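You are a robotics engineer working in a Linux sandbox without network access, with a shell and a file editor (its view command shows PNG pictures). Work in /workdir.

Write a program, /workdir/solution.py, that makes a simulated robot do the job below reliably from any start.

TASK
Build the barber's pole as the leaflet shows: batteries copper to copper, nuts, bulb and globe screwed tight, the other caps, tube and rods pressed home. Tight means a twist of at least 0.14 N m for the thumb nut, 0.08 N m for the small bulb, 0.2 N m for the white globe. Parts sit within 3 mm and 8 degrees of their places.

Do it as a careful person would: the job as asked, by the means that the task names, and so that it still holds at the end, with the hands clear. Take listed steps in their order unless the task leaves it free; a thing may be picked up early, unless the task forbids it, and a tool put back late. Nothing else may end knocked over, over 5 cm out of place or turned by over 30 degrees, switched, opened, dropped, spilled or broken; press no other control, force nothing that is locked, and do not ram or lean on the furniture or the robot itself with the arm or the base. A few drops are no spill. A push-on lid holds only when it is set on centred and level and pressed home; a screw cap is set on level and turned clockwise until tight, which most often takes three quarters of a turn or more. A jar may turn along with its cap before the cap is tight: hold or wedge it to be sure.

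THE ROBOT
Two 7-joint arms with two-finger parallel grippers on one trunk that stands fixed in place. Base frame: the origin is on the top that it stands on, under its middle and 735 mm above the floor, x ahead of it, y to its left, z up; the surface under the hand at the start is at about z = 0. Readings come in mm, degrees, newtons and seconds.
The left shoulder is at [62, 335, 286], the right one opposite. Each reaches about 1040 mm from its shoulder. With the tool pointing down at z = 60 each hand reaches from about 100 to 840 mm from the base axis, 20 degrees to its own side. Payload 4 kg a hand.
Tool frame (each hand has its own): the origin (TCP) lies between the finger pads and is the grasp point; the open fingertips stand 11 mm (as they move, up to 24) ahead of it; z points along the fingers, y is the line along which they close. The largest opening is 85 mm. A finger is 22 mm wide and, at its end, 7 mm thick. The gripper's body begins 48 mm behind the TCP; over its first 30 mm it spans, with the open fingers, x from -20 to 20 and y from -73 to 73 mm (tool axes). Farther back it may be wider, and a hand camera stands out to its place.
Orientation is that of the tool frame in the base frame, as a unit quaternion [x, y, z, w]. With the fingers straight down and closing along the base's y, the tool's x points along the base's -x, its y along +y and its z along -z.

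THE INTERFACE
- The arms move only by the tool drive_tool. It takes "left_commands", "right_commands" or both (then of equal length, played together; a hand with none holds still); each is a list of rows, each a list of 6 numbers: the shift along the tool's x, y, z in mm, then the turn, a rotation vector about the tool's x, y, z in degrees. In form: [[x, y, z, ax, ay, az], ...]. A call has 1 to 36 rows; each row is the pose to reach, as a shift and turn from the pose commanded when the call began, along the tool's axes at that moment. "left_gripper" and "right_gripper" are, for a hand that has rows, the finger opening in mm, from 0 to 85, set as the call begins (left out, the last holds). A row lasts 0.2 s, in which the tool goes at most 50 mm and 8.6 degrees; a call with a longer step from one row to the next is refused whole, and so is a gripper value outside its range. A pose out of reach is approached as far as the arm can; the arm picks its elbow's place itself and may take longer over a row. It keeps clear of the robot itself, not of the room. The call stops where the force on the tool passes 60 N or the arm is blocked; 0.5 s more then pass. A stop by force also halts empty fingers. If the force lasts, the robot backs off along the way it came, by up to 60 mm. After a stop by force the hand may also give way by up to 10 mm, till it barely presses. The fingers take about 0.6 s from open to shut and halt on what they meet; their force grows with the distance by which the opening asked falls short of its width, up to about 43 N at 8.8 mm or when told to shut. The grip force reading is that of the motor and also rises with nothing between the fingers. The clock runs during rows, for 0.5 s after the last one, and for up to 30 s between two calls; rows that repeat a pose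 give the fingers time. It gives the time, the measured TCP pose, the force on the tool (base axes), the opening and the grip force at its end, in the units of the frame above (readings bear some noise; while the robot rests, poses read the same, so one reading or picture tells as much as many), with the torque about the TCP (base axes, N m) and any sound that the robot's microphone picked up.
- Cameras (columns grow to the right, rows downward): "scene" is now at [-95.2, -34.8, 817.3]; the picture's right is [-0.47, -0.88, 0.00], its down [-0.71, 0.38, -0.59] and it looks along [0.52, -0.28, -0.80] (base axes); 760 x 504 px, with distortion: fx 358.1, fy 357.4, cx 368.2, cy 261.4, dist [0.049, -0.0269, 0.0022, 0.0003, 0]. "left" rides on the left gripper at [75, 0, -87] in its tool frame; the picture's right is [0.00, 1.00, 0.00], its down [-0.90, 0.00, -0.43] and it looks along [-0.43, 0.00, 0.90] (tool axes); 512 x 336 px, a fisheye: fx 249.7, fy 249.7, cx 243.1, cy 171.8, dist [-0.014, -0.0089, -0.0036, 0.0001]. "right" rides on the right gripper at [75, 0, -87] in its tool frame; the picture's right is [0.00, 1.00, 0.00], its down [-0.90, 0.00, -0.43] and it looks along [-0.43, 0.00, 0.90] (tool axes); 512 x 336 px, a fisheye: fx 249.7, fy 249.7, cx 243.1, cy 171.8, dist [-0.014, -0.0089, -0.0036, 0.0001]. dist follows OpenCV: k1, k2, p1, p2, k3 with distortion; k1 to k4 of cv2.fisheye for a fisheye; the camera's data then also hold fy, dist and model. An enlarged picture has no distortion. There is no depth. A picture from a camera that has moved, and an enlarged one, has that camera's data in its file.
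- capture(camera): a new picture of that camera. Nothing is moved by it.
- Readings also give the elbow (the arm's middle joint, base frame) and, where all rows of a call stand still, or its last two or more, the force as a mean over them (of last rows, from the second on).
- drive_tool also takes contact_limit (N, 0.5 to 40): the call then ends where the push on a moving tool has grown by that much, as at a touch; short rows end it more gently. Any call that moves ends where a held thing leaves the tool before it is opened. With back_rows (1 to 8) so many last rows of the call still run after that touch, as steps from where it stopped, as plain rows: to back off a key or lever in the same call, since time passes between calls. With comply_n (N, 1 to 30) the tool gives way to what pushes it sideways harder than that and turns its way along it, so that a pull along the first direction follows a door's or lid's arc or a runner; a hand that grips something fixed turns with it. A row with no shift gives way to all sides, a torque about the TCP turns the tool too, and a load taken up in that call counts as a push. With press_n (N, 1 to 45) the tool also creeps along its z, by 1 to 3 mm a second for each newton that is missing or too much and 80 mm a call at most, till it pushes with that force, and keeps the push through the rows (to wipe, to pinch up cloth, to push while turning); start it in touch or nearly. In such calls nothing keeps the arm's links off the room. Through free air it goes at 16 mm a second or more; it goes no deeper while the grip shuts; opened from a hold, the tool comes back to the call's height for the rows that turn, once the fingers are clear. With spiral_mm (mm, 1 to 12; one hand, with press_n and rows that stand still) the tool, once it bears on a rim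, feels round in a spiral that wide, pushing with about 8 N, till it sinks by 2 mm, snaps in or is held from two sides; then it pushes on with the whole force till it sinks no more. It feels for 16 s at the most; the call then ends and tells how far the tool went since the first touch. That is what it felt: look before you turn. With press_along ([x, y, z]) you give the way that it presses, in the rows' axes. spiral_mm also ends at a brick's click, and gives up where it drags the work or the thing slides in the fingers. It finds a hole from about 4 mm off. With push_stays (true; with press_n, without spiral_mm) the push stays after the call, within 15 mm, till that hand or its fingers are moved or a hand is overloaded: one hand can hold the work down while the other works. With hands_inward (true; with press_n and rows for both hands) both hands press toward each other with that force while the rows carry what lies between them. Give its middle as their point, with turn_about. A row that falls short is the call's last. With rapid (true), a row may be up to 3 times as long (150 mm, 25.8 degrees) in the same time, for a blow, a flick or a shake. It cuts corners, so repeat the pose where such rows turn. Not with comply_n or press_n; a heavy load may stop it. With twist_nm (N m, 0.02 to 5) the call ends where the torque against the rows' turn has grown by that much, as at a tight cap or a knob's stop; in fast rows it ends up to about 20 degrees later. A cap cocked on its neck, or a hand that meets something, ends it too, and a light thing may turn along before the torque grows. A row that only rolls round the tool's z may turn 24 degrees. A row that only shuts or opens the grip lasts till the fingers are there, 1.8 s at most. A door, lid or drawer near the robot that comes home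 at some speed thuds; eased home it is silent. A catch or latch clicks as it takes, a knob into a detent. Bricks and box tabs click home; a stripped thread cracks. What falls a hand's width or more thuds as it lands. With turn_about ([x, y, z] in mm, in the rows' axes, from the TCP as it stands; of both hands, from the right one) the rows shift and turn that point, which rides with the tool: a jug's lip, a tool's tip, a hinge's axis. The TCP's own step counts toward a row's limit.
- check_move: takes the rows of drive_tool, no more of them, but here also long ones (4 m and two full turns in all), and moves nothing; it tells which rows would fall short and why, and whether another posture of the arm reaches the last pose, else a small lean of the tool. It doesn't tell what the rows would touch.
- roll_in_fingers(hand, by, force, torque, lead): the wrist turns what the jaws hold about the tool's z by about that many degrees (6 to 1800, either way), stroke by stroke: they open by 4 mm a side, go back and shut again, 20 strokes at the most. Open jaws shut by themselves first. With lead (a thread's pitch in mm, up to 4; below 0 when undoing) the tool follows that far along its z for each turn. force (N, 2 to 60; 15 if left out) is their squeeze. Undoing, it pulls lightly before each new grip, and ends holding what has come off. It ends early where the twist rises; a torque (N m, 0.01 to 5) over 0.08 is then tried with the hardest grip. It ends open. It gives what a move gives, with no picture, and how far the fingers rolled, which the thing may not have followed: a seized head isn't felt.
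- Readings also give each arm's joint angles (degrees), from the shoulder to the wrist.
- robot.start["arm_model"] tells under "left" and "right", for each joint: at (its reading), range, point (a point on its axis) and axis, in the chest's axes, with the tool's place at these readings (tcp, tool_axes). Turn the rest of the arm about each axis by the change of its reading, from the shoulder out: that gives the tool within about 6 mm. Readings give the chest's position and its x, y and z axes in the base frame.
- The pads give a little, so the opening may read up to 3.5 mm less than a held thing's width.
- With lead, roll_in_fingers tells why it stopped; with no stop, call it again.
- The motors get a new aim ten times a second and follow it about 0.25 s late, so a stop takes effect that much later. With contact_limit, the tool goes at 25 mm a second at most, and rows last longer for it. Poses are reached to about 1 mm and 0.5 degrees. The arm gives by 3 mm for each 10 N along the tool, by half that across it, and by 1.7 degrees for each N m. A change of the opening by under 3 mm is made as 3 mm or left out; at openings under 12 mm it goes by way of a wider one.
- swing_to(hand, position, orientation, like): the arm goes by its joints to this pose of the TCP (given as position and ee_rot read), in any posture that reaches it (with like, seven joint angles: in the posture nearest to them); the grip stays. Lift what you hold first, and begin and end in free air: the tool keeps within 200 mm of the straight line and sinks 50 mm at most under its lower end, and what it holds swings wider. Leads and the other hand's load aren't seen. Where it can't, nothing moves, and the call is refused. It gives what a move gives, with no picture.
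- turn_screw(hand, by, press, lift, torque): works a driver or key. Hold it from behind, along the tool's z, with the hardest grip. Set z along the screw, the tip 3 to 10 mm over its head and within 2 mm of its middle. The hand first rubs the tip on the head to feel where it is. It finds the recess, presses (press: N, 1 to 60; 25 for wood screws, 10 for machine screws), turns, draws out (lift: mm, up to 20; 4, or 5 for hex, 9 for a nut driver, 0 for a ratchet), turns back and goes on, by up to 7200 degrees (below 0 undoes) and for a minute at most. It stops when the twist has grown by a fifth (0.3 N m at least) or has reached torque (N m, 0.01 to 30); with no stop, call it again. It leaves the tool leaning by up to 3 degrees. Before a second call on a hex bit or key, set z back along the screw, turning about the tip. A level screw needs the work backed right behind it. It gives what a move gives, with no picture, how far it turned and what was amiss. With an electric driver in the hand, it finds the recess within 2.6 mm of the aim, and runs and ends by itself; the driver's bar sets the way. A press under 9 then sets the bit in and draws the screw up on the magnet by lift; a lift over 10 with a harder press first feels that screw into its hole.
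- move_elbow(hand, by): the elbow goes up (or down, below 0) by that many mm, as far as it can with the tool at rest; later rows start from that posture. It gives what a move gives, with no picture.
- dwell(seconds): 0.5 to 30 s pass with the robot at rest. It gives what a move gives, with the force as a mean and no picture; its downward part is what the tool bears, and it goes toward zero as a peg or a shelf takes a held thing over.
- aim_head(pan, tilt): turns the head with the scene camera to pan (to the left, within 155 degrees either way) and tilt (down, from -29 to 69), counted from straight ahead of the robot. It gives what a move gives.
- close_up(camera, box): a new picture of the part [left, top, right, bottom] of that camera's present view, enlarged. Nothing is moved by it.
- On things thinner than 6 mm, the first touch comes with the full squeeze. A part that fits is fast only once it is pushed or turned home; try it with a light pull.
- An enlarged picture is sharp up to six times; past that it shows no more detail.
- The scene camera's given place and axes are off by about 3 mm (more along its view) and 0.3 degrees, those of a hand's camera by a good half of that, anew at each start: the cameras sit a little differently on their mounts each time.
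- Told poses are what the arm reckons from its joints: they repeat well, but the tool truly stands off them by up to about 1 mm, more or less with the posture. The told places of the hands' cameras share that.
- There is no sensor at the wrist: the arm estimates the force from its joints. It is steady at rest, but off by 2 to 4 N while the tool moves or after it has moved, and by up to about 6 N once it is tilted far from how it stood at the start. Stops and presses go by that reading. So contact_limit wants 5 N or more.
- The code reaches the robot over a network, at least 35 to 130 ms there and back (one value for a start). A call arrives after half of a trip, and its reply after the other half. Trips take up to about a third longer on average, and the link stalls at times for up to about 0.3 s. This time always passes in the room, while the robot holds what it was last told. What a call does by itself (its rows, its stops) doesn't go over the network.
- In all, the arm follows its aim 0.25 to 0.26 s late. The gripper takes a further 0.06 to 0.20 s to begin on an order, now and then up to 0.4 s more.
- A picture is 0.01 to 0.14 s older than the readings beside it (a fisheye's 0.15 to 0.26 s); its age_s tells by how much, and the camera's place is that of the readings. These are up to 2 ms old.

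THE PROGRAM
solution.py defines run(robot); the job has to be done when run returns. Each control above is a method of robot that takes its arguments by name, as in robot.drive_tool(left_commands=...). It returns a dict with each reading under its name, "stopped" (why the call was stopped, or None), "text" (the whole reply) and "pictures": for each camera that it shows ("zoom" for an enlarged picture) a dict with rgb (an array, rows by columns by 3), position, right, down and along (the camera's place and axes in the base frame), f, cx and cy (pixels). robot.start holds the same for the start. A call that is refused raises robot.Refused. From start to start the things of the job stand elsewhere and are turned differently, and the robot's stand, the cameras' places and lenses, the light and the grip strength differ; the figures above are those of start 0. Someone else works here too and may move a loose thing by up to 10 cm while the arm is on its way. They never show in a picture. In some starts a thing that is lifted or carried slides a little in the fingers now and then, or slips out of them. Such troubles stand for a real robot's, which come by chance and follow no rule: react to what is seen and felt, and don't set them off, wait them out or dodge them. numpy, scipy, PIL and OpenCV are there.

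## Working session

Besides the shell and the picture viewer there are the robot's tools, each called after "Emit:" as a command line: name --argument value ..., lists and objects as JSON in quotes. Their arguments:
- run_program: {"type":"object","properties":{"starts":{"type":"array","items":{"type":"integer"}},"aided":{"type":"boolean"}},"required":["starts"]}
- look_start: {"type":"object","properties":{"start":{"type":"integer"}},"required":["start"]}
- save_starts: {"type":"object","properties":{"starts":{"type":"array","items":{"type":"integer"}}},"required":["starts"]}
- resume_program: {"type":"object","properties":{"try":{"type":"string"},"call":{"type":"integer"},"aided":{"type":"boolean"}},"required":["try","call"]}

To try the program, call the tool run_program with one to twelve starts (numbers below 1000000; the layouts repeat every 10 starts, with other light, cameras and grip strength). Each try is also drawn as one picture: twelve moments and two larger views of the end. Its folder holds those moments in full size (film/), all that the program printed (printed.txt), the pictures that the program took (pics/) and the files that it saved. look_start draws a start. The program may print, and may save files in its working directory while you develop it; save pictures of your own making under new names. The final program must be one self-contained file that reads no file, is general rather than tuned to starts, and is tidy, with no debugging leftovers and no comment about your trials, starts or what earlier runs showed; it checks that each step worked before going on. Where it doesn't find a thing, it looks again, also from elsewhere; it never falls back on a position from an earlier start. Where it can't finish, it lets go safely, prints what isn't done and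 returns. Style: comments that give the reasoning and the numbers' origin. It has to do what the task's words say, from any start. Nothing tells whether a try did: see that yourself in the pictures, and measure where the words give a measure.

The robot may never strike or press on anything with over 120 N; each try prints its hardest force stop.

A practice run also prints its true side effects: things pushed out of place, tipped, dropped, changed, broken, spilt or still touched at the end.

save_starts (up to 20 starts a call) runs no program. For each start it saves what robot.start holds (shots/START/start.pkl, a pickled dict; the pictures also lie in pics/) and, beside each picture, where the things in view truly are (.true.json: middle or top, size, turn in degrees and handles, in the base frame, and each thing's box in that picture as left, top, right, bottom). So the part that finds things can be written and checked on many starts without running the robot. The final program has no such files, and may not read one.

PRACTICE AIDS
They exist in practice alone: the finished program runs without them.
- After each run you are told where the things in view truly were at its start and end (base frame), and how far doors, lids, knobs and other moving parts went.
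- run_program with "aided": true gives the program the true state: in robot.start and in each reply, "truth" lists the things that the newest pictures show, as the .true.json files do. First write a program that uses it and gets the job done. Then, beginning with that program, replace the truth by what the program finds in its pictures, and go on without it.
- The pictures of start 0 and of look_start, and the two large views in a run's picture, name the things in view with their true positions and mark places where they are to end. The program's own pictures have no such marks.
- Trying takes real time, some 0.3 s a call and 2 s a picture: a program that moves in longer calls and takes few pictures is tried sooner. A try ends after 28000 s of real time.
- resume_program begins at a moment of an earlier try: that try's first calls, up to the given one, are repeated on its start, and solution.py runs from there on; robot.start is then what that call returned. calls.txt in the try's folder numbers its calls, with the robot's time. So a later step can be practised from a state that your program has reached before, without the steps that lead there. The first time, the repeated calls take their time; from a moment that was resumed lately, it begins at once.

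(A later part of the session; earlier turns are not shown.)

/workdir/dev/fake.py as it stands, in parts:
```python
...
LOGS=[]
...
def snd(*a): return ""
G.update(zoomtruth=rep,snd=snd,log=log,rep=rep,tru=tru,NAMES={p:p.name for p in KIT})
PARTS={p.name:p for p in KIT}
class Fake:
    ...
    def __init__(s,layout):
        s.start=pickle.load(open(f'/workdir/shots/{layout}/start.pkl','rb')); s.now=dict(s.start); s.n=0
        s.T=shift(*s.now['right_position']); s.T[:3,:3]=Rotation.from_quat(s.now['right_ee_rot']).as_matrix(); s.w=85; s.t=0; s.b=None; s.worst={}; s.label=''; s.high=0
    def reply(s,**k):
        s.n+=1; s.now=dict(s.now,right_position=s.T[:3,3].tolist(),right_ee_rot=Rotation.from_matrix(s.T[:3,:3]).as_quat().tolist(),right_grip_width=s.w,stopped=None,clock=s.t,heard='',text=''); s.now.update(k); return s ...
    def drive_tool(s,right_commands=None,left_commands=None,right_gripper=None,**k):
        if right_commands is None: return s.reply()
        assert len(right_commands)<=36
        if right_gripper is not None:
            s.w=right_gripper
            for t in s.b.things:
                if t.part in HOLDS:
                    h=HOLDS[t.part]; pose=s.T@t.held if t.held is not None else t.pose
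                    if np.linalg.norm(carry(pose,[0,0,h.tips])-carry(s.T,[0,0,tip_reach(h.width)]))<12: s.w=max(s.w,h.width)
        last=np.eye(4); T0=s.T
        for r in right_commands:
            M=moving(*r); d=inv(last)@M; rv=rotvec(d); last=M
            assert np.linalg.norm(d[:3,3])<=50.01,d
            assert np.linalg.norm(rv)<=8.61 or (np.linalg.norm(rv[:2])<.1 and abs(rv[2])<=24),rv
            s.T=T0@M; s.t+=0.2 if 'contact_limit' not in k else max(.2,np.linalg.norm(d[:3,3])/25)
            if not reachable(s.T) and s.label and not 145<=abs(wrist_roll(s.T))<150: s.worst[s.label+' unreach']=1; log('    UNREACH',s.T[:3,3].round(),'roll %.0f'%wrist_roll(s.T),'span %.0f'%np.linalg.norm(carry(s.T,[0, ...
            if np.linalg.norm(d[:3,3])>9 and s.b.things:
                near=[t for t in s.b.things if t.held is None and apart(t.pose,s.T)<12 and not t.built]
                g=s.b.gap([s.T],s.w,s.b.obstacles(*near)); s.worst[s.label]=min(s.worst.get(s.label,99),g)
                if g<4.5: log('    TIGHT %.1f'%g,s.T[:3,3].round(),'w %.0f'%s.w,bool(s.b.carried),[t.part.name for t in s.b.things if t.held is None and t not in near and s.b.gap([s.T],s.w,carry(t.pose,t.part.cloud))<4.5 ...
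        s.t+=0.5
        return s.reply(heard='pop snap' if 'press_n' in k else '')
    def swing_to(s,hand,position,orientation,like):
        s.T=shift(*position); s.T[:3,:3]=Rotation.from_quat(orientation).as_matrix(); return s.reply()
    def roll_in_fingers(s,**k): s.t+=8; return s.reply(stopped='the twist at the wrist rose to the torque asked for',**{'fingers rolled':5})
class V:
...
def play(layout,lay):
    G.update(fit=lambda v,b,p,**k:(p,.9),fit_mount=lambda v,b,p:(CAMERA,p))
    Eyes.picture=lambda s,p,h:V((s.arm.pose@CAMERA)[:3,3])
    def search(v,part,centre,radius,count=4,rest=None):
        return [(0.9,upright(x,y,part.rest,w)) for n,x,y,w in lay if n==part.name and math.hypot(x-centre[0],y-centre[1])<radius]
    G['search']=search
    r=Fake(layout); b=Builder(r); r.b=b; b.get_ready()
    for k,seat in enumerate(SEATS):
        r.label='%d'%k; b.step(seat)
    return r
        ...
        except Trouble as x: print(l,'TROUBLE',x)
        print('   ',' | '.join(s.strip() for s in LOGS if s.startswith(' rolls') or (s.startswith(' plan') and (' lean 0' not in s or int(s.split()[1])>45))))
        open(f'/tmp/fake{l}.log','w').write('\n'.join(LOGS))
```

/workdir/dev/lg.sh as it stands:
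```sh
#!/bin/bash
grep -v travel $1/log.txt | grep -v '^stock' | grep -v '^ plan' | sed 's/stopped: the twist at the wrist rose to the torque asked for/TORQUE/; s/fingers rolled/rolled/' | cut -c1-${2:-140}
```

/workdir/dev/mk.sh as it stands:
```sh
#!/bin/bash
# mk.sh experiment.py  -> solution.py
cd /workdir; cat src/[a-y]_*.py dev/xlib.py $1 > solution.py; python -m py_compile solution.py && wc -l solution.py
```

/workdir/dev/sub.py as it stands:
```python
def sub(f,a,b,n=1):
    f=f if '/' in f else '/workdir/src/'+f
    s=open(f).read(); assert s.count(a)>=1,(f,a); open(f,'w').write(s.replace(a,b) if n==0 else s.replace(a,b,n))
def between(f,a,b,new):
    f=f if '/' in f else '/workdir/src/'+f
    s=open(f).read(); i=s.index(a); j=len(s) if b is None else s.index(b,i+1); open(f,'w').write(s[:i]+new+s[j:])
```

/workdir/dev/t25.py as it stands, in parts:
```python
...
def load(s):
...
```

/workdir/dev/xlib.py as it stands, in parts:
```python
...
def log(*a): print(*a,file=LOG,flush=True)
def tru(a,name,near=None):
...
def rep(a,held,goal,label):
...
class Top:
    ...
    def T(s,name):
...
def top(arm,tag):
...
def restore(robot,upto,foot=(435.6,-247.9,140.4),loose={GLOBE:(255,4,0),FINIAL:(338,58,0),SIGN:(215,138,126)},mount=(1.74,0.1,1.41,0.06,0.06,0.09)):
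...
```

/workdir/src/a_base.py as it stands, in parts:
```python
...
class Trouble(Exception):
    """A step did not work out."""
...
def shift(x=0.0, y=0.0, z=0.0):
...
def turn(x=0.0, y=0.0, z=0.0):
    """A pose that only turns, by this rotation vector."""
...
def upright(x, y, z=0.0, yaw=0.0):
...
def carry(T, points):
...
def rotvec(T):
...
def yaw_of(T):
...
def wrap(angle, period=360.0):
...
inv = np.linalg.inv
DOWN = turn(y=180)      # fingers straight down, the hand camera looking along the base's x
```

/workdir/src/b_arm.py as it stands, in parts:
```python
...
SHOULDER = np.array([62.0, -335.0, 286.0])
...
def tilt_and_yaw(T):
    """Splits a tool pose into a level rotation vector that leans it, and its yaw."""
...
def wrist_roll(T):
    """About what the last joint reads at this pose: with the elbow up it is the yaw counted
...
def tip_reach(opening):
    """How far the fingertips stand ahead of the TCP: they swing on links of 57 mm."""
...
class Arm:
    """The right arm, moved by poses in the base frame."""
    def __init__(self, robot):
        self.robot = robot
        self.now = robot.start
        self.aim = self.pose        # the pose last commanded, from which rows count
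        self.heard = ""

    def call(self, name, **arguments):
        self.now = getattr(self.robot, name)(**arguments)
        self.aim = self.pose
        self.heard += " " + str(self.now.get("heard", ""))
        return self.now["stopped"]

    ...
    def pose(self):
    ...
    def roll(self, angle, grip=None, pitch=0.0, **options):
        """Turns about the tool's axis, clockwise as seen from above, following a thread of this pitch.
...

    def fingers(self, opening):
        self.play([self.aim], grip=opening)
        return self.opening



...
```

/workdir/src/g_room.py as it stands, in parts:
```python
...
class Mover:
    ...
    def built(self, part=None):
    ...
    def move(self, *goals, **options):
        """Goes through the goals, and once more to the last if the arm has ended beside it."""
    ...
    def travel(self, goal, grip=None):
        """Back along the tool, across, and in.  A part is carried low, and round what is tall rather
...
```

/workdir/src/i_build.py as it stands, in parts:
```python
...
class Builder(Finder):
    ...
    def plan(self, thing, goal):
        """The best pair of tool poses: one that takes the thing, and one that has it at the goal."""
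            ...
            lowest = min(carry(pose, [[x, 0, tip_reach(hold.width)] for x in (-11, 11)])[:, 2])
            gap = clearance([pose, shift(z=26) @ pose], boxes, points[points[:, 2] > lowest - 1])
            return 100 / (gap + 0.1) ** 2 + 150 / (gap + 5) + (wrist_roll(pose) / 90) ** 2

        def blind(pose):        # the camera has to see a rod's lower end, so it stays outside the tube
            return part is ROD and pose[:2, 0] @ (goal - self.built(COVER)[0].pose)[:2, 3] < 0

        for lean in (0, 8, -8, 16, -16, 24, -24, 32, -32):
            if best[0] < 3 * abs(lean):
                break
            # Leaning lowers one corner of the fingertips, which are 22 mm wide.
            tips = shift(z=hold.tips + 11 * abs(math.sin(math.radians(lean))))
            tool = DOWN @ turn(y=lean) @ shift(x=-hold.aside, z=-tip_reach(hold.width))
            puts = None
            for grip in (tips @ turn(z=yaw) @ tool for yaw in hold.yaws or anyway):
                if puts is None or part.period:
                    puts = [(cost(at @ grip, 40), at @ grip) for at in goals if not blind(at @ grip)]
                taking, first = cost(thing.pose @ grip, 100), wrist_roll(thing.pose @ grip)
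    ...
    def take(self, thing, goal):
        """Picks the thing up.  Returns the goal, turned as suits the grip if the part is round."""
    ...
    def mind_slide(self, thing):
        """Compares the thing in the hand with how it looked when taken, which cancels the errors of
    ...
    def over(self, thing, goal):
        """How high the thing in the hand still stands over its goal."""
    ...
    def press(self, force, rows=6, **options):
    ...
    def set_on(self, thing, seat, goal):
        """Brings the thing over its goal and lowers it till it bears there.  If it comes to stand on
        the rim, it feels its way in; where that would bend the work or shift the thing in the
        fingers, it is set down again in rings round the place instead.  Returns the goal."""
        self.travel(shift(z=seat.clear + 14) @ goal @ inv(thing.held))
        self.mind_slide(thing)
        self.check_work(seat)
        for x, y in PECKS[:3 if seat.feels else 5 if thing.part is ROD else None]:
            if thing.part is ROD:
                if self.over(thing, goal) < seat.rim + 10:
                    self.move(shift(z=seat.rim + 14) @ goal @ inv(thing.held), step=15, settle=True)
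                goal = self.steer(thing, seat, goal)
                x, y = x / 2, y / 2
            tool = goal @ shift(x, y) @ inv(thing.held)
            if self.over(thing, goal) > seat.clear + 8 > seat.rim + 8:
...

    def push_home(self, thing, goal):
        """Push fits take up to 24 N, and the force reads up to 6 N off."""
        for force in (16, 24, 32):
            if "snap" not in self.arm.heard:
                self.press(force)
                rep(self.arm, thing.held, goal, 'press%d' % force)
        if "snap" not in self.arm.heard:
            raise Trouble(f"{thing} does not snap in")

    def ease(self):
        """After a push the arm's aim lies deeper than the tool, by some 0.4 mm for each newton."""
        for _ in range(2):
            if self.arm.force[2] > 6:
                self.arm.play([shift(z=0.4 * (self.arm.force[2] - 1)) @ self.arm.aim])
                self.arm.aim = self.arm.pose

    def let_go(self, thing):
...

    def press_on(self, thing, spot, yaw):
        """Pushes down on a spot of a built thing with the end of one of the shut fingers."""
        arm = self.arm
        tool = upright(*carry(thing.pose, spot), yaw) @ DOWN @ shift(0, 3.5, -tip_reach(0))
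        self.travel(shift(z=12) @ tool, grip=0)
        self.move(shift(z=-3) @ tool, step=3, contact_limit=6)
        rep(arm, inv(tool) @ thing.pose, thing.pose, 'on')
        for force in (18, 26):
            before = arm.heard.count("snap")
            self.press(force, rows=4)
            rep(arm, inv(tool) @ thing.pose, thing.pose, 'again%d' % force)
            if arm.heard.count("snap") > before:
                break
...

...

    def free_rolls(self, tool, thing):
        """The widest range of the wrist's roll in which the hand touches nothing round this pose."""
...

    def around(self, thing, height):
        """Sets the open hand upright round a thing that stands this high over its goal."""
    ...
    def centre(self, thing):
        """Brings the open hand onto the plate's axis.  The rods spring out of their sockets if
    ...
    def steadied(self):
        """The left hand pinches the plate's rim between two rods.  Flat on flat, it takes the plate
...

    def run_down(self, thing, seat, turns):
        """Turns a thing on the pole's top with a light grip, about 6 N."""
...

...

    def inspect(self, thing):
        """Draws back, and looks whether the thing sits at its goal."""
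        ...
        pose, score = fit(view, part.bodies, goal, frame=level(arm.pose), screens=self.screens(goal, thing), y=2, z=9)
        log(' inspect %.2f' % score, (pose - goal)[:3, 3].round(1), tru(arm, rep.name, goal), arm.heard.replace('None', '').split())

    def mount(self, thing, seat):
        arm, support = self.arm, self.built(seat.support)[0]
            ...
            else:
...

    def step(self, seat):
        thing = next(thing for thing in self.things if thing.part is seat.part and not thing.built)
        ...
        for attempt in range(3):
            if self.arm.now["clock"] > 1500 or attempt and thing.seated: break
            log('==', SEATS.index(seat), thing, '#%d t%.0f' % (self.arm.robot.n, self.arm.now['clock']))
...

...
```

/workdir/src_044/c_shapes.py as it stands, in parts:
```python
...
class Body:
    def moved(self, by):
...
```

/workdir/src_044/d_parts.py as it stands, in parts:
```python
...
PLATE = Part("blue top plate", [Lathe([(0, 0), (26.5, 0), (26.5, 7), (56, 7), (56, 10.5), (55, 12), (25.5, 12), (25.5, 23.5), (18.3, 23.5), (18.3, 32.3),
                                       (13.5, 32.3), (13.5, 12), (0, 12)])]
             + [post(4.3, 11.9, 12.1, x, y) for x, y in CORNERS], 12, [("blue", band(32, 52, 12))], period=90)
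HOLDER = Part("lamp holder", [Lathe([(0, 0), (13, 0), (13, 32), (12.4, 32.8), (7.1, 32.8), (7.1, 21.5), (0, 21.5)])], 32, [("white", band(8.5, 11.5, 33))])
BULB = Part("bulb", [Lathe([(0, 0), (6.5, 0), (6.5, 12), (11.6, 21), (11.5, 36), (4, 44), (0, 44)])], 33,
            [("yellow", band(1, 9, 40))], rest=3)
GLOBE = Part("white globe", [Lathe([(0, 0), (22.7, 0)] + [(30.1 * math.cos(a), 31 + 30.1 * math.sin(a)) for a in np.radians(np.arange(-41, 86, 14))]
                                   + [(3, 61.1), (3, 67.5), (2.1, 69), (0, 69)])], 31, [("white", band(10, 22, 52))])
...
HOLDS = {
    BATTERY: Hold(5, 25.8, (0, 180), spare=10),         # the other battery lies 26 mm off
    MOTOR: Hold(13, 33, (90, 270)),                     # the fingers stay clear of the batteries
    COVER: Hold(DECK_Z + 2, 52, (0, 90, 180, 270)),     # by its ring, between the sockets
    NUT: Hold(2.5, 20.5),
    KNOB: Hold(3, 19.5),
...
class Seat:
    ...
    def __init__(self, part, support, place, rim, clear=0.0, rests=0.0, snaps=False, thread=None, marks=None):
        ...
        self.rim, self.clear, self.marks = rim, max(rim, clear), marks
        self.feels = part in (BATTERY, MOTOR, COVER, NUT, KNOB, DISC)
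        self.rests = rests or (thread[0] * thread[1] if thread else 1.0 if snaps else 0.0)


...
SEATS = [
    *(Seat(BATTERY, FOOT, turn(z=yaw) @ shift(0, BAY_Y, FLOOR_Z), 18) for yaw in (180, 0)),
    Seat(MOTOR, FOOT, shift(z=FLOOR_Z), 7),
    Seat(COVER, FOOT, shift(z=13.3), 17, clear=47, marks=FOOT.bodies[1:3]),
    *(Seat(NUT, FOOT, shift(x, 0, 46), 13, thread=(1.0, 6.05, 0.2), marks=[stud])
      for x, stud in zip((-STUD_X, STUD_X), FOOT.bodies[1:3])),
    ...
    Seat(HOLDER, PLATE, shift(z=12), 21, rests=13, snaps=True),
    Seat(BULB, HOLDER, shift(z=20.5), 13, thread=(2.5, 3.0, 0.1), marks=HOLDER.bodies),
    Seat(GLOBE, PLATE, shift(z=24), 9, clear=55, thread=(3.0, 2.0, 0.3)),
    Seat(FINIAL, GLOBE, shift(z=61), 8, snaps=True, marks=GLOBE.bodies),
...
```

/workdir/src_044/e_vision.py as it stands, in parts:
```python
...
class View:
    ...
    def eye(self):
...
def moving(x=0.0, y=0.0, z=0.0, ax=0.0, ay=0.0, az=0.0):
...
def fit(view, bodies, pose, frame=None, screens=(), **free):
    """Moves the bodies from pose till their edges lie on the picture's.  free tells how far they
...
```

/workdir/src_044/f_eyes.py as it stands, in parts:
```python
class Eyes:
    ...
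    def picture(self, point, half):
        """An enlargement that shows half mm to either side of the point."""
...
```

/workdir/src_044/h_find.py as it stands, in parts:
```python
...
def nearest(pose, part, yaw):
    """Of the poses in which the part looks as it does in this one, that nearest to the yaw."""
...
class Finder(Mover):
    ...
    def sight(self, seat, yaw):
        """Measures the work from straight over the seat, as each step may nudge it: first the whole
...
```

```bash
cd /workdir; python - <<'E'
import sys; sys.path.insert(0,'dev')
from sub import *
sub('b_arm.py','''        self.heard = ""
''','''        self.loose = 0              # push fits that have popped out and not snapped in again
''')
sub('b_arm.py','''        self.heard += " " + str(self.now.get("heard", ""))
''','''        heard = str(self.now.get("heard"))
        self.loose = max(self.loose + heard.count("pop") - heard.count("snap"), 0)
        if 'pop' in heard or 'crack' in heard or 'thud' in heard: log('   HEARD', heard, '#%d' % self.robot.n)
''')
sub('b_arm.py','''    def fingers(self, opening):
        self.arm.call("drive_tool", left_commands''','''    def twist(self, point):
        """The clockwise twist on the hand about the upright through this point.  As long as
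        the arm rests, changes in it read true to about 0.02 N m."""
        now = self.arm.now
        return -now["left_ft_torque"][2] - np.cross(now["left_position"] - point, now["left_contact_force"])[2] / 1000

    def fingers(self, opening):
        self.arm.call("drive_tool", left_commands''')
sub('d_parts.py','''        self.feels = part in''','''        self.on_top = support in (PLATE, HOLDER, GLOBE)
        self.feels = part in''')
sub('i_build.py','''            if best[0] < 3 * abs(lean):
''','''            if best[0] < 3 * abs(lean) or abs(lean) > 16 and goal[2, 3] > 205:      # there the left hand is near
''')
sub('i_build.py','''        self.travel(shift(z=seat.clear + 14) @ goal @ inv(thing.held))
        self.mind_slide(thing)
''','''        self.mind_slide(thing)
''')
between('i_build.py','    def push_home(self','    def ease(self','''    def push_home(self, thing, goal):
        """Push fits take up to 24 N, and the force reads up to 6 N off."""
        arm, before = self.arm, self.arm.loose
        arm.loose += 1
        for force in (16, 24, 32):
            self.press(force)
            rep(arm, thing.held, goal, 'press%d' % force)
            if not arm.loose or arm.loose <= before and force > 20:
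                return
        if self.over(thing, goal) > 0.5:
            arm.loose = before
            raise Trouble(f"{thing} does not snap in")

''')
between('i_build.py','    def press_on(self','    def free_rolls(self','''    def press_on(self, spot, yaw):
        """Pushes down on a spot with the end of one of the shut fingers."""
        arm, before = self.arm, self.arm.loose
        tool = upright(*spot, yaw) @ DOWN @ shift(0, 3.5, -tip_reach(0))
        self.travel(shift(z=12) @ tool, grip=0)
        self.move(shift(z=-3) @ tool, step=3, contact_limit=6)
        rep(arm, inv(tool), np.eye(4), 'on')
        for force in (18, 26):
            if arm.loose >= before:
                self.press(force, rows=4)
                rep(arm, inv(tool), np.eye(4), 'again%d' % force)
        self.move(shift(z=25) @ tool, step=10)

    def mend(self):
        """Presses home what has popped: each rod by its tip, and the tube through the plate."""
        plate = self.built(PLATE)[0].pose
        spots = [(side, 46 + 5 * bool(self.built(GLOBE)), 19) for side in range(45, 360, 90)] + [(side, 51, 12) for side in (0, 180)]
        for side, radius, z in spots * 2:
            if self.arm.loose:
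                spot, yaw = carry(plate @ turn(z=side), [radius, 0, z]), yaw_of(plate) + side
                self.press_on(spot, min(yaw, yaw + 180, key=lambda yaw: abs(wrist_roll(upright(*spot, yaw) @ DOWN))))

''')
between('i_build.py','    def run_down(self','    def inspect(self','''    def tighten_on_top(self, thing, seat, afresh):
        """Runs a thing on the pole's top down with a light grip, then turns on with a firmer one
        till the left hand feels the twist.  The pads slip before the thread can be harmed.
        The lamp holder turns along at 0.06 N m, unless it is pressed onto the plate."""
        arm, hold = self.arm, HOLDS[thing.part]
        pitch, turns, twist = seat.thread
        self.around(thing, seat.rests * afresh)
        strokes = math.ceil(turns * 360 / 250) * afresh
        for _ in range(strokes):
            arm.roll(wrist_roll(arm.pose) - turns * 180 / strokes, grip=hold.width + 9)
            self.centre(thing)
            arm.roll(turns * 360 / strokes, grip=hold.width - (2.8 if thing.part is BULB else 4.5), pitch=pitch)
            top(arm, 'stroke')
        for more in range(8):
            arm.roll(wrist_roll(arm.pose) - 40, grip=hold.width + 9)
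            self.centre(thing)
            before = self.left.twist(thing.pose[:3, 3])
            if thing.part is BULB:
                arm.fingers(hold.width - 9)
                self.press(15 + more, rows=3)
                arm.roll(65, press_n=15 + more)
            else:
                arm.roll(65, grip=hold.width - 6 - more)
            felt = self.left.twist(thing.pose[:3, 3]) - before
            top(arm, 'felt %.2f' % felt)
            self.ease()
            arm.fingers(hold.width + 9)
            if felt > twist:
                return
        raise Trouble(f"{thing} does not come tight")

''')
sub('i_build.py',", tru(arm, rep.name, goal), arm.heard.replace('None', '').split())",", tru(arm, rep.name, goal), arm.loose)")
between('i_build.py','    def mount(self','    def step(self','''    def fetch(self, thing, seat):
        """Measures the seat and brings the thing over it.  Returns its goal."""
        if self.carried:
            yaw = yaw_of(thing.pose)
            goal = self.sight(seat, tilt_and_yaw(self.arm.aim)[1])
            goal = nearest(goal, thing.part, yaw) if thing.part.period else upright(*goal[:3, 3], yaw)
        else:
            rough = nearest(self.built(seat.support)[0].pose @ seat.place, thing.part, thing.laid)
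            goal = self.sight(seat, tilt_and_yaw(self.plan(thing, rough)[1])[1])
            goal = self.take(thing, nearest(goal, thing.part, thing.laid))
        self.travel(shift(z=seat.clear + 14) @ goal @ inv(thing.held))
        return goal

    def mount(self, thing, seat):
        afresh = not thing.seated
        goal = self.fetch(thing, seat) if afresh else thing.pose
        with self.steadied() if seat.on_top else contextlib.nullcontext():
            if afresh:
                goal = self.set_on(thing, seat, goal)
                if seat.snaps:
                    self.push_home(thing, goal)
                self.let_go(thing)
                thing.pose, thing.seated = goal, True
            if seat.thread:
                (self.tighten_on_top if seat.on_top else self.tighten_nut)(thing, seat, afresh)
        self.inspect(thing)
        thing.built = True
        if self.built(PLATE):
            self.mend()

''')
sub('d_parts.py','thread=(2.5, 3.0, 0.1)','thread=(2.5, 3.0, 0.09)')
sub('d_parts.py','thread=(3.0, 2.0, 0.3)','thread=(3.0, 2.0, 0.23)')
E
cat > x/e29.py <<'E'
def run(robot):
    np.set_printoptions(suppress=True)
    b=restore(robot,17); arm=b.arm
    for seat in SEATS[17:]: b.step(seat)
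    top(arm,'end')
    b.move(shift(z=60)@b.arm.aim)
E
sed -i 's/if self.arm.now\["clock"\] > 1500 or/if self.arm.now["clock"] > 1900 or/' src/i_build.py
dev/mk.sh x/e29.py; sed -n '478,492p' runs/045_start61/calls.txt | cut -c1-150
```

```text
1698 solution.py
478 1023.1 s drive_tool
479 1025.8 s drive_tool
480 1026.7 s drive_tool
481 1028.1 s drive_tool
482 1029.6 s drive_tool
483 1031.6 s drive_tool
484 1034.2 s drive_tool
485 1041.7 s drive_tool
486 1043.5 s drive_tool
487 1043.6 s close_up
488 1046.2 s drive_tool
489 1046.4 s close_up
490 1050.5 s drive_tool
491 1050.7 s close_up
492 1052.2 s move_elbow
```

```bash
cd /workdir; python - <<'E'
import sys; sys.path.insert(0,'dev')
from sub import *
f='/workdir/dev/fake.py'
sub(f,"G.update(zoomtruth=rep,","G.update(jl=rep,top=rep,lt=rep,zoomtruth=rep,")
sub(f,"        if right_commands is None: return s.reply()\n","""        if right_commands is None:
            T0=s.L; last=np.eye(4); assert len(left_commands)<=36
            for r in left_commands:
                M=moving(*r); d=inv(last)@M; last=M
                assert np.linalg.norm(d[:3,3])<=50.01 and np.linalg.norm(rotvec(d))<=8.61,d
                s.t+=.2
            s.L=T0@M; s.t+=.5
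            return s.reply(left_grip_width=max(k.get('left_gripper',s.now['left_grip_width']),4.8))
""")
sub(f,"s.w=85; s.t=0;","s.L=shift(*s.now['left_position']); s.L[:3,:3]=Rotation.from_quat(s.now['left_ee_rot']).as_matrix(); s.w=85; s.t=0;")
sub(f,"s.now=dict(s.now,right_position","s.now=dict(s.now,left_position=s.L[:3,3].tolist(),left_ee_rot=Rotation.from_matrix(s.L[:3,:3]).as_quat().tolist(),left_ft_torque=[0,0,-0.1*s.n*(s.n<9999)*2.5],right_position")
sub(f,"""        s.T=shift(*position); s.T[:3,:3]=Rotation.from_quat(orientation).as_matrix(); return s.reply()
""","""        T=shift(*position); T[:3,:3]=Rotation.from_quat(orientation).as_matrix(); setattr(s,'T' if hand=='right' else 'L',T); return s.reply()
    def move_elbow(s,**k): return s.reply()
""")
sub(f,"heard='pop snap' if","heard='snap' if")
sub(f,"s.startswith(' rolls') or","s.startswith((' rolls',' steady')) or")
sub(f,"    r=Fake(layout);","    Arm.lift_elbow=lambda s: None\n    r=Fake(layout);")
sub(f,"    return r\n","    b.arm.loose=12; r.label='mend'; b.mend()\n    return r\n")
E
cd dev; nproc; (for l in 0 1 2 3 4 5 6 7 8 9; do echo $l; done | xargs -P 4 -n 1 python fake.py) 2>&1 | cut -c1-600
```

```text
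2
3 TROUBLE the hand finds no free way
    
2 TROUBLE the hand finds no free way
    
0 TROUBLE the hand finds no free way
    
1 TROUBLE the hand finds no free way
    
4 TROUBLE the hand finds no free way
    
5 TROUBLE the hand finds no free way
    
7 TROUBLE the hand finds no free way
    
6 TROUBLE the hand finds no free way
    
8 TROUBLE the hand finds no free way
    
9 TROUBLE the hand finds no free way
    
```

Emit:
resume_program --try "045_start61" --call 487 --aided true

```text
start 61: the program ran to its end; ended at 1354 s after 148 calls; force stops 0; side effects: none; picture: runs/046_start61/film.png
truly, at the start (base frame, mm): iron pole foot middle [436.0, -248.0, 30.0], turned 140.0 degrees; gear motor middle [606.0, -224.0, 24.0], turned 136.0 degrees; round battery middle [649.0, -601.0, 19.0], turned 132.0 degrees; round battery middle [688.0, -566.0, 19.0], turned 132.0 degrees; red pole cover middle [571.0, -430.0, 23.0], turned 119.0 degrees; striped drum middle [293.0, -307.0, 70.0], turned 120.0 degrees; open sign middle [217.0, 137.0, 25.0], turned 126.0 degrees; thumb nut middle [677.0, -270.0, 7.0], turned 168.0 degrees; thumb nut middle [693.0, -326.0, 7.0], turned 125.0 degrees; ribbed switch cap middle [324.0, 94.0, 8.0], turned 123.0 degrees; drive disc middle [763.0, -457.0, 15.0], turned 157.0 degrees; clear tube middle [156.0, -254.0, 80.0], turned 162.0 degrees; guard rod middle [202.0, -74.0, 92.0], turned 134.0 degrees; guard rod middle [174.0, -45.0, 92.0], turned 134.0 degrees; guard rod middle [146.0, -16.0, 92.0], turned 134.0 degrees; guard rod middle [118.0, 12.0, 92.0], turned 134.0 degrees
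truly, at the end (base frame, mm): iron pole foot middle [435.0, -248.0, 30.0], turned 140.0 degrees; red pole cover middle [436.0, -248.0, 37.0], turned 141.0 degrees; striped drum middle [436.0, -248.0, 125.0], turned 120.0 degrees; open sign middle [477.0, -198.0, 66.0], turned 140.0 degrees; thumb nut middle [484.0, -289.0, 53.0], turned 172.0 degrees; thumb nut middle [387.0, -207.0, 53.0], turned 126.0 degrees; ribbed switch cap middle [396.0, -297.0, 54.0], turned 75.0 degrees; clear tube middle [436.0, -248.0, 126.0], turned 134.0 degrees; guard rod middle [432.0, -202.0, 132.0], turned 95.0 degrees; guard rod middle [441.0, -294.0, 132.0], turned 84.0 degrees; guard rod middle [482.0, -244.0, 132.0], turned 64.0 degrees; guard rod middle [390.0, -252.0, 132.0], turned 143.0 degrees; blue crown middle [436.0, -248.0, 216.0], turned 140.0 degrees; white globe middle [436.0, -248.0, 258.0], turned 75.0 degrees; brass finial middle [436.0, -248.0, 299.0], turned 104.0 degrees; bulb stand middle [390.0, 0.0, 8.0], turned 138.0 degrees
```

```bash
cd /workdir; dev/lg.sh runs/046_start61 200 | grep -v '^ J\|close look\|still there\| work '; cat runs/046_start61/printed.txt | tail -5; tail -5 /tmp/fake0.log
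```

```text
== 17 the white globe #1 t1044
 sight 0.67 [0.6 0.1] 0.2
 in hand 0.73 [ 0.  -0.1  0.2] w 58.4
 steady [-76. 357. 208. -39.] [-79. 336. 208. -39.]
  L at pinch #16 off [-0.  -0.4  0.7] [-0.1 -0.   0.1] F 3 1 -2 T -0.17 0.03 -0.17 w 26.0 j 63 57 -16 122 -31 -96 -78  
  L pinched #17 off [-0.1  0.8  0.6] [-0.2  0.   0.1] F 3 1 1 T -0.26 -0.07 -0.21 w 4.8 j 63 57 -16 122 -31 -97 -78  
 in hand 0.73 [-0.  -0.1  0.3] w 58.4
  touch #21 [ 0.3 -0.   7. ] F-0 T(436 -248 z230 y76 t0) 
  eased #21 [0. 0. 0.] F-0 T(436 -248 z230 y76 t0) 
  centre 0.69 0.50 -0.13 [ 0.34 -0.19 -0.37] -0.1
  centre 0.70 0.55 -0.16 [ 0.4  -0.13 -0.38] -0.1
  centre 0.70 -0.41 0.05 [ 0.54 -0.12 -0.44] -0.1
  stroke #30 Tz 0.11 F -3 -1 1 p 436.5 -247.4 264.9 w 58.9 g 9.2 L 3 1 -1 T-0.14 tu(y133 t0 z46) cr(y140 t0 z199) ho(y74 t0 z211) bu(y60 t0 z231) gl(y-163 t0 z228)  
  centre 0.70 -0.08 -0.08 [ 0.36  0.05 -0.51] -0.2
  stroke #33 Tz 0.18 F -4 -1 1 p 436.3 -247.6 263.3 w 56.8 g 3.1 L 3 1 -2 T-0.14 tu(y133 t0 z46) cr(y140 t0 z199) ho(y74 t0 z211) bu(y60 t0 z231) gl(y-43 t0 z226)  
  centre 0.70 -0.54 -0.18 [ 0.3  -0.04 -0.37] -0.2
  centre 0.71 -0.53 -0.09 [ 0.32 -0.05 -0.43] -0.1
  centre 0.71 0.24 0.30 [ 0.29 -0.16 -0.46] -0.1
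  stroke #40 Tz 0.19 F -1 -1 0 p 435.8 -248.6 261.5 w 59.2 g 11.8 L 3 2 -2 T-0.26 tu(y133 t0 z46) cr(y140 t0 z199) ho(y73 t0 z211) bu(y60 t0 z231) gl(y81 t0 z224)  
  centre 0.72 0.48 0.36 [-0.07 -0.21  0.16] 0.3
  centre 0.72 0.54 0.43 [-0.02 -0.14  0.14] -0.7
  centre 0.75 -0.66 -0.29 [0.19 0.04 0.14] -0.8
  centre 0.74 0.27 -0.56 [-0.08 -0.13 -0.36] -0.2
   HEARD pop #50
  felt -0.06 #50 Tz 0.38 F -2 -1 1 p 437.1 -248.0 261.1 w 58.9 g 16.7 L 5 1 -2 T-0.01 tu(y132 t0 z46) cr(y139 t0 z199) ho(y72 t0 z211) bu(y58 t0 z231) gl(y74 t0 z224) pop 
  centre 0.70 -0.19 0.17 [ 0.05 -0.1  -0.27] -1.9
   HEARD pop, pop, pop, pop #54
  felt 0.44 #54 Tz 0.46 F -1 -0 2 p 436.9 -248.1 261.6 w 59.2 g 20.2 L 6 4 -2 T-0.22 tu(y132 t0 z46) cr(y137 t0 z199) ho(y70 t0 z211) bu(y57 t0 z231) gl(y73 t0 z224) pop, pop, pop, pop 
  L held #55 off [1.3 0.9 1. ] [0.  0.3 0.1] F 6 3 -3 T -0.10 -0.12 -0.02 w 4.8 j 63 57 -16 122 -32 -96 -78  
   HEARD pop #56
  L opened #56 off [0.2 0.9 0.4] [ 0.  -0.1  0.1] F 4 1 -3 T -0.03 -0.07 -0.35 w 26.0 j 63 57 -16 122 -31 -96 -78 pop 
 inspect 0.89 [0.1 0.1 0.1] T(436 -248 z224 y74 t0) 5
  on #64 [ 1.5 -0.1 -2.3] F5 T(436 -248 z224 y74 t0) 
  again18 #65 [ 3.7  1.1 -3.7] F17 T(437 -248 z224 y74 t0) heard: snap
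SHORT [-1.8 -0.  -7.8] []
  on #69 [ 1.4  0.1 -1.9] F5 T(436 -248 z224 y75 t0) 
  again18 #70 [ 5.5  0.7 -6.4] F17 T(437 -249 z224 y76 t0) heard: snap
SHORT [-2.   0.2 -7.6] []
  on #75 [ 1.1  1.6 -1.7] F5 T(437 -249 z224 y76 t0) 
  again18 #76 [ 1.8  2.2 -2.3] F19 T(437 -249 z224 y76 t0) heard: snap
SHORT [-0.7 -0.2 -8.6] []
  on #80 [-0.8 -3.1 -1.7] F6 T(437 -249 z224 y76 t0) 
  again18 #81 [ 0.7 -2.3 -4.2] F18 T(437 -248 z224 y75 t0) heard: snap
SHORT [ 0.3 -0.1 -7.9] []
  on #85 [ 1.1  0.8 -1.9] F2 T(437 -248 z224 y75 t0) 
  again18 #86 [ 1.4  1.5 -2.6] F18 T(436 -248 z224 y75 t0) heard: snap
SHORT [ 0.4 -0.9 -7.5] []
== 18 the brass finial #88 t1235
 sight 0.63 [-0.2 -0. ] -0.9
 marks 0.92 [0.3 0. ] 0.0
 in hand 0.72 [-0.   0.  -0.5] w 17.6
 steady [-75. 354. 208. -40.] [-78. 332. 208. -40.]
  L at pinch #102 off [-0.4 -0.5 -0.4] [-0.2  0.  -0.3] F 3 0 -1 T -0.21 -0.04 -0.06 w 26.0 j 62 58 -16 123 -30 -97 -78  
  L pinched #103 off [-0.6  0.9 -0.3] [-0.2  0.  -0.1] F 2 1 1 T -0.11 -0.14 -0.11 w 4.8 j 62 57 -16 123 -30 -97 -78  
 in hand 0.72 [ 0.   0.  -0.3] w 17.6
  touch #107 [ 0.2 -0.3  2. ] F2  
  press16 #108 [ 0.6 -0.1  0.6] F16  heard: snap
  eased #109 [-0.1  0.   0. ] F4  
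  L held #110 off [-0.5  1.  -0.3] [-0.1  0.  -0.1] F 2 0 -1 T -0.07 -0.12 -0.10 w 4.8 j 62 57 -16 123 -30 -97 -78  
  L opened #111 off [-0.5  0.9 -0.3] [-0.1  0.  -0.1] F 3 0 -2 T -0.20 -0.14 -0.11 w 26.0 j 62 57 -16 123 -30 -97 -78  
 inspect 0.87 [-0.1 -0.1  0.9]  0
== 19 the sign #116 t1302
 sight 0.27 [ 0.  -0.8] 0.8
 marks 0.52 [-0.1  0.1] 0.0
 in hand 0.72 [ 1.7 -0.1  2.8] w 60.0
 in hand 0.63 [ 1.8 -0.1  2.8] w 60.0
  touch #132 [-0.4 -0.5  9.6] F1 T(476 -200 z55 y140 t0) 
  touch #134 [-0.9  0.8  9.7] F-1 T(476 -199 z55 y140 t0) 
  touch #136 [-0.8 -0.1  9.7] F0 T(476 -200 z55 y140 t0) 
  touch #138 [ 0.2 -1.5  9.7] F1 T(477 -201 z55 y141 t0) 
  touch #140 [0.7 0.  9.3] F-0 T(477 -199 z54 y140 t0) 
  touch #142 [ 1.  -0.2  9.2] F1 T(477 -199 z55 y140 t0) 
  touch #144 [0.6 1.2 0.8] F0 T(477 -198 z46 y140 t0) 
  eased #144 [0. 0. 0.] F0 T(477 -198 z46 y140 t0) 
 inspect 0.73 [-0.   0.  -3.1] T(477 -198 z46 y140 t0) 0
  end #147 Tz 0.20 F 0 2 -1 p 499.5 -169.3 130.6 w 68.8 g 0.1 L 4 -2 1 T0.88 tu(y134 t0 z46) cr(y140 t0 z199) ho(y73 t0 z211) bu(y59 t0 z231) gl(y75 t0 z224)  
  travel 429 [429, 429] 429
  travel 429 [429, 429] 429
  travel 429 [429, 429] 429
  travel 429 [429, 429] 429
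  travel 429 [429, 429] 429
```

View /workdir/runs/046_start61/film.png

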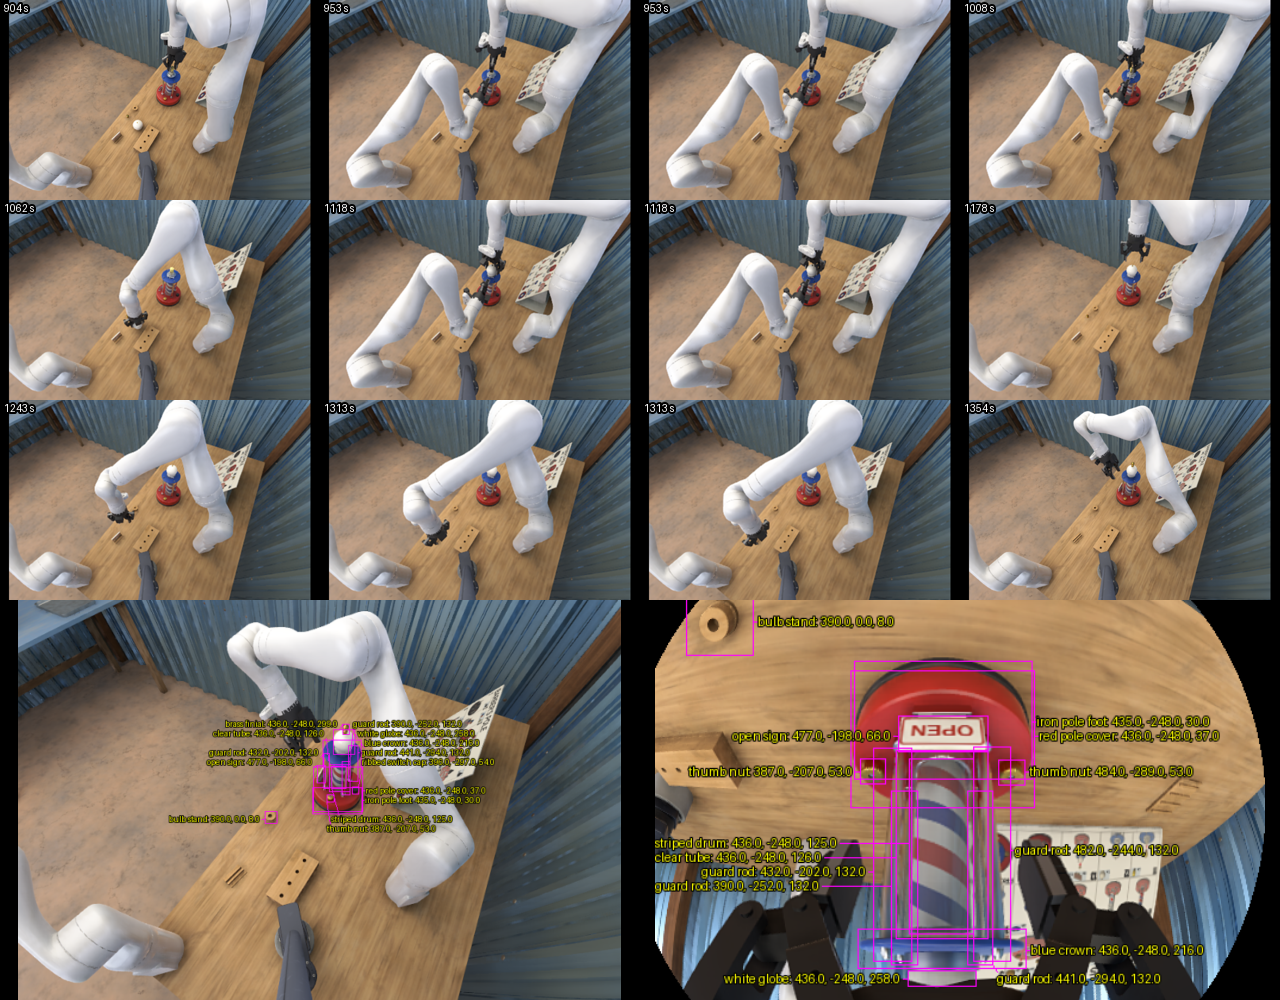

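```bash
cd /workdir; sed -n '524,530p' runs/046_start61/calls.txt; cat > x/e30.py <<'E'
def run(robot):
    np.set_printoptions(suppress=True)
    b=restore(robot,18); arm=b.arm; globe=b.things[18]; globe.built=False; plate=b.built(PLATE)[0]
    ax=np.array([436.2,-247.8,0])
    def see(tag):
        view = b.eyes.picture(carry(plate.pose, [0, 0, 20]), 62)
        screens = b.screens(plate.pose, plate) + [body.moved(inv(plate.pose) @ globe.pose) for body in GLOBE.bodies]
        pose, score = fit(view, PLATE.bodies, plate.pose, screens=screens, x=2.5, y=2.5, z=1.5, az=3)
        top(arm,'%s lt %.2f [%.1f %.1f %.1f]'%(tag,b.left.twist(ax),*(pose-plate.pose)[:2,3],wrap(yaw_of(pose)-yaw_of(plate.pose))))
    for force in (20,0):
        arm.roll(wrist_roll(arm.pose)-20,grip=69); b.centre(globe); see('open')
        arm.fingers(49); see('grip')
        if force:
            inward=SHOULDER-arm.pose[:3,3]; inward[2]=0; inward/=np.linalg.norm(inward)
            arm.play([arm.aim]*5,press_n=force,press_along=(arm.aim[:3,:3].T@([0,0,-1]+0.12*inward)).tolist()); see('press')
        tz=[]
        for k in range(16):
            arm.call('drive_tool',right_commands=[[0,0,0,0,0,1.0]]); see('+%d'%(k+1)); tz.append(arm.now['right_ft_torque'][2])
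            if arm.loose or np.mean(tz[-2:])>0.62: break
        if arm.loose: break
        arm.call('drive_tool',right_commands=[[0,0,0,0,0,-2.0]]); b.ease(); arm.fingers(69); see('off')
E
dev/mk.sh x/e30.py; cd dev; python - <<'E'
from fake import *
import traceback
L=json.load(open('layouts.json'))
try: play(0,L['0'])
except Trouble: traceback.print_exc(limit=-4); print(LOGS[-3:])
E
```

```text
524 1131.4 s close_up
525 1133.1 s drive_tool
526 1133.2 s close_up
527 1139.9 s drive_tool
528 1144.3 s drive_tool
529 1144.5 s close_up
530 1146.1 s drive_tool
1713 solution.py
['  travel 429 [429, 429] 429', '  travel 429 [429, 429] 429', '  travel 429 [429, 429] 429']Traceback (most recent call last):
  File "/workdir/src/i_build.py", line 399, in get_ready
    self.take_stock()
    ~~~~~~~~~~~~~~~^^
  File "/workdir/src/h_find.py", line 50, in take_stock
    for score, part, pose in self.sightings(self.survey(turned), wanted):
                                            ~~~~~~~~~~~^^^^^^^^
  File "/workdir/src/h_find.py", line 27, in survey
    self.travel(self.survey_pose(radius, azimuth + turned, lean), grip=85)
    ~~~~~~~~~~~^^^^^^^^^^^^^^^^^^^^^^^^^^^^^^^^^^^^^^^^^^^^^^^^^^^^^^^^^^^
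  File "/workdir/src/g_room.py", line 160, in travel
    raise Trouble("the hand finds no free way")
S.Trouble: the hand finds no free way
```

Emit:
resume_program --try "046_start61" --call 527 --aided true

```text
start 61: the program ran to its end; ended at 1187 s after 68 calls; force stops 0; side effects: pole crown is still touched; picture: runs/047_start61/film.png
truly, at the start (base frame, mm): iron pole foot middle [436.0, -248.0, 30.0], turned 140.0 degrees; gear motor middle [606.0, -224.0, 24.0], turned 136.0 degrees; round battery middle [649.0, -601.0, 19.0], turned 132.0 degrees; round battery middle [688.0, -566.0, 19.0], turned 132.0 degrees; red pole cover middle [571.0, -430.0, 23.0], turned 119.0 degrees; striped drum middle [293.0, -307.0, 70.0], turned 120.0 degrees; open sign middle [217.0, 137.0, 25.0], turned 126.0 degrees; thumb nut middle [677.0, -270.0, 7.0], turned 168.0 degrees; thumb nut middle [693.0, -326.0, 7.0], turned 125.0 degrees; ribbed switch cap middle [324.0, 94.0, 8.0], turned 123.0 degrees; drive disc middle [763.0, -457.0, 15.0], turned 157.0 degrees; clear tube middle [156.0, -254.0, 80.0], turned 162.0 degrees; guard rod middle [202.0, -74.0, 92.0], turned 134.0 degrees; guard rod middle [174.0, -45.0, 92.0], turned 134.0 degrees; guard rod middle [146.0, -16.0, 92.0], turned 134.0 degrees; guard rod middle [118.0, 12.0, 92.0], turned 134.0 degrees
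truly, at the end (base frame, mm): iron pole foot middle [435.0, -248.0, 30.0], turned 140.0 degrees; red pole cover middle [436.0, -248.0, 37.0], turned 141.0 degrees; striped drum middle [435.0, -247.0, 125.0], turned 120.0 degrees; open sign middle [217.0, 137.0, 25.0], turned 126.0 degrees; thumb nut middle [484.0, -289.0, 53.0], turned 172.0 degrees; ribbed switch cap middle [396.0, -297.0, 54.0], turned 75.0 degrees; clear tube middle [436.0, -248.0, 126.0], turned 132.0 degrees; guard rod middle [432.0, -202.0, 132.0], turned 95.0 degrees; guard rod middle [441.0, -294.0, 132.0], turned 84.0 degrees; guard rod middle [482.0, -243.0, 132.0], turned 64.0 degrees; guard rod middle [390.0, -252.0, 132.0], turned 143.0 degrees; blue crown middle [436.0, -248.0, 215.0], turned 140.0 degrees; white globe middle [436.0, -248.0, 258.0], turned 75.0 degrees; brass finial middle [340.0, 58.0, 14.0], turned 144.0 degrees; bulb stand middle [390.0, 0.0, 8.0], turned 138.0 degrees; rod block middle [160.0, -31.0, 15.0], turned 134.0 degrees
```

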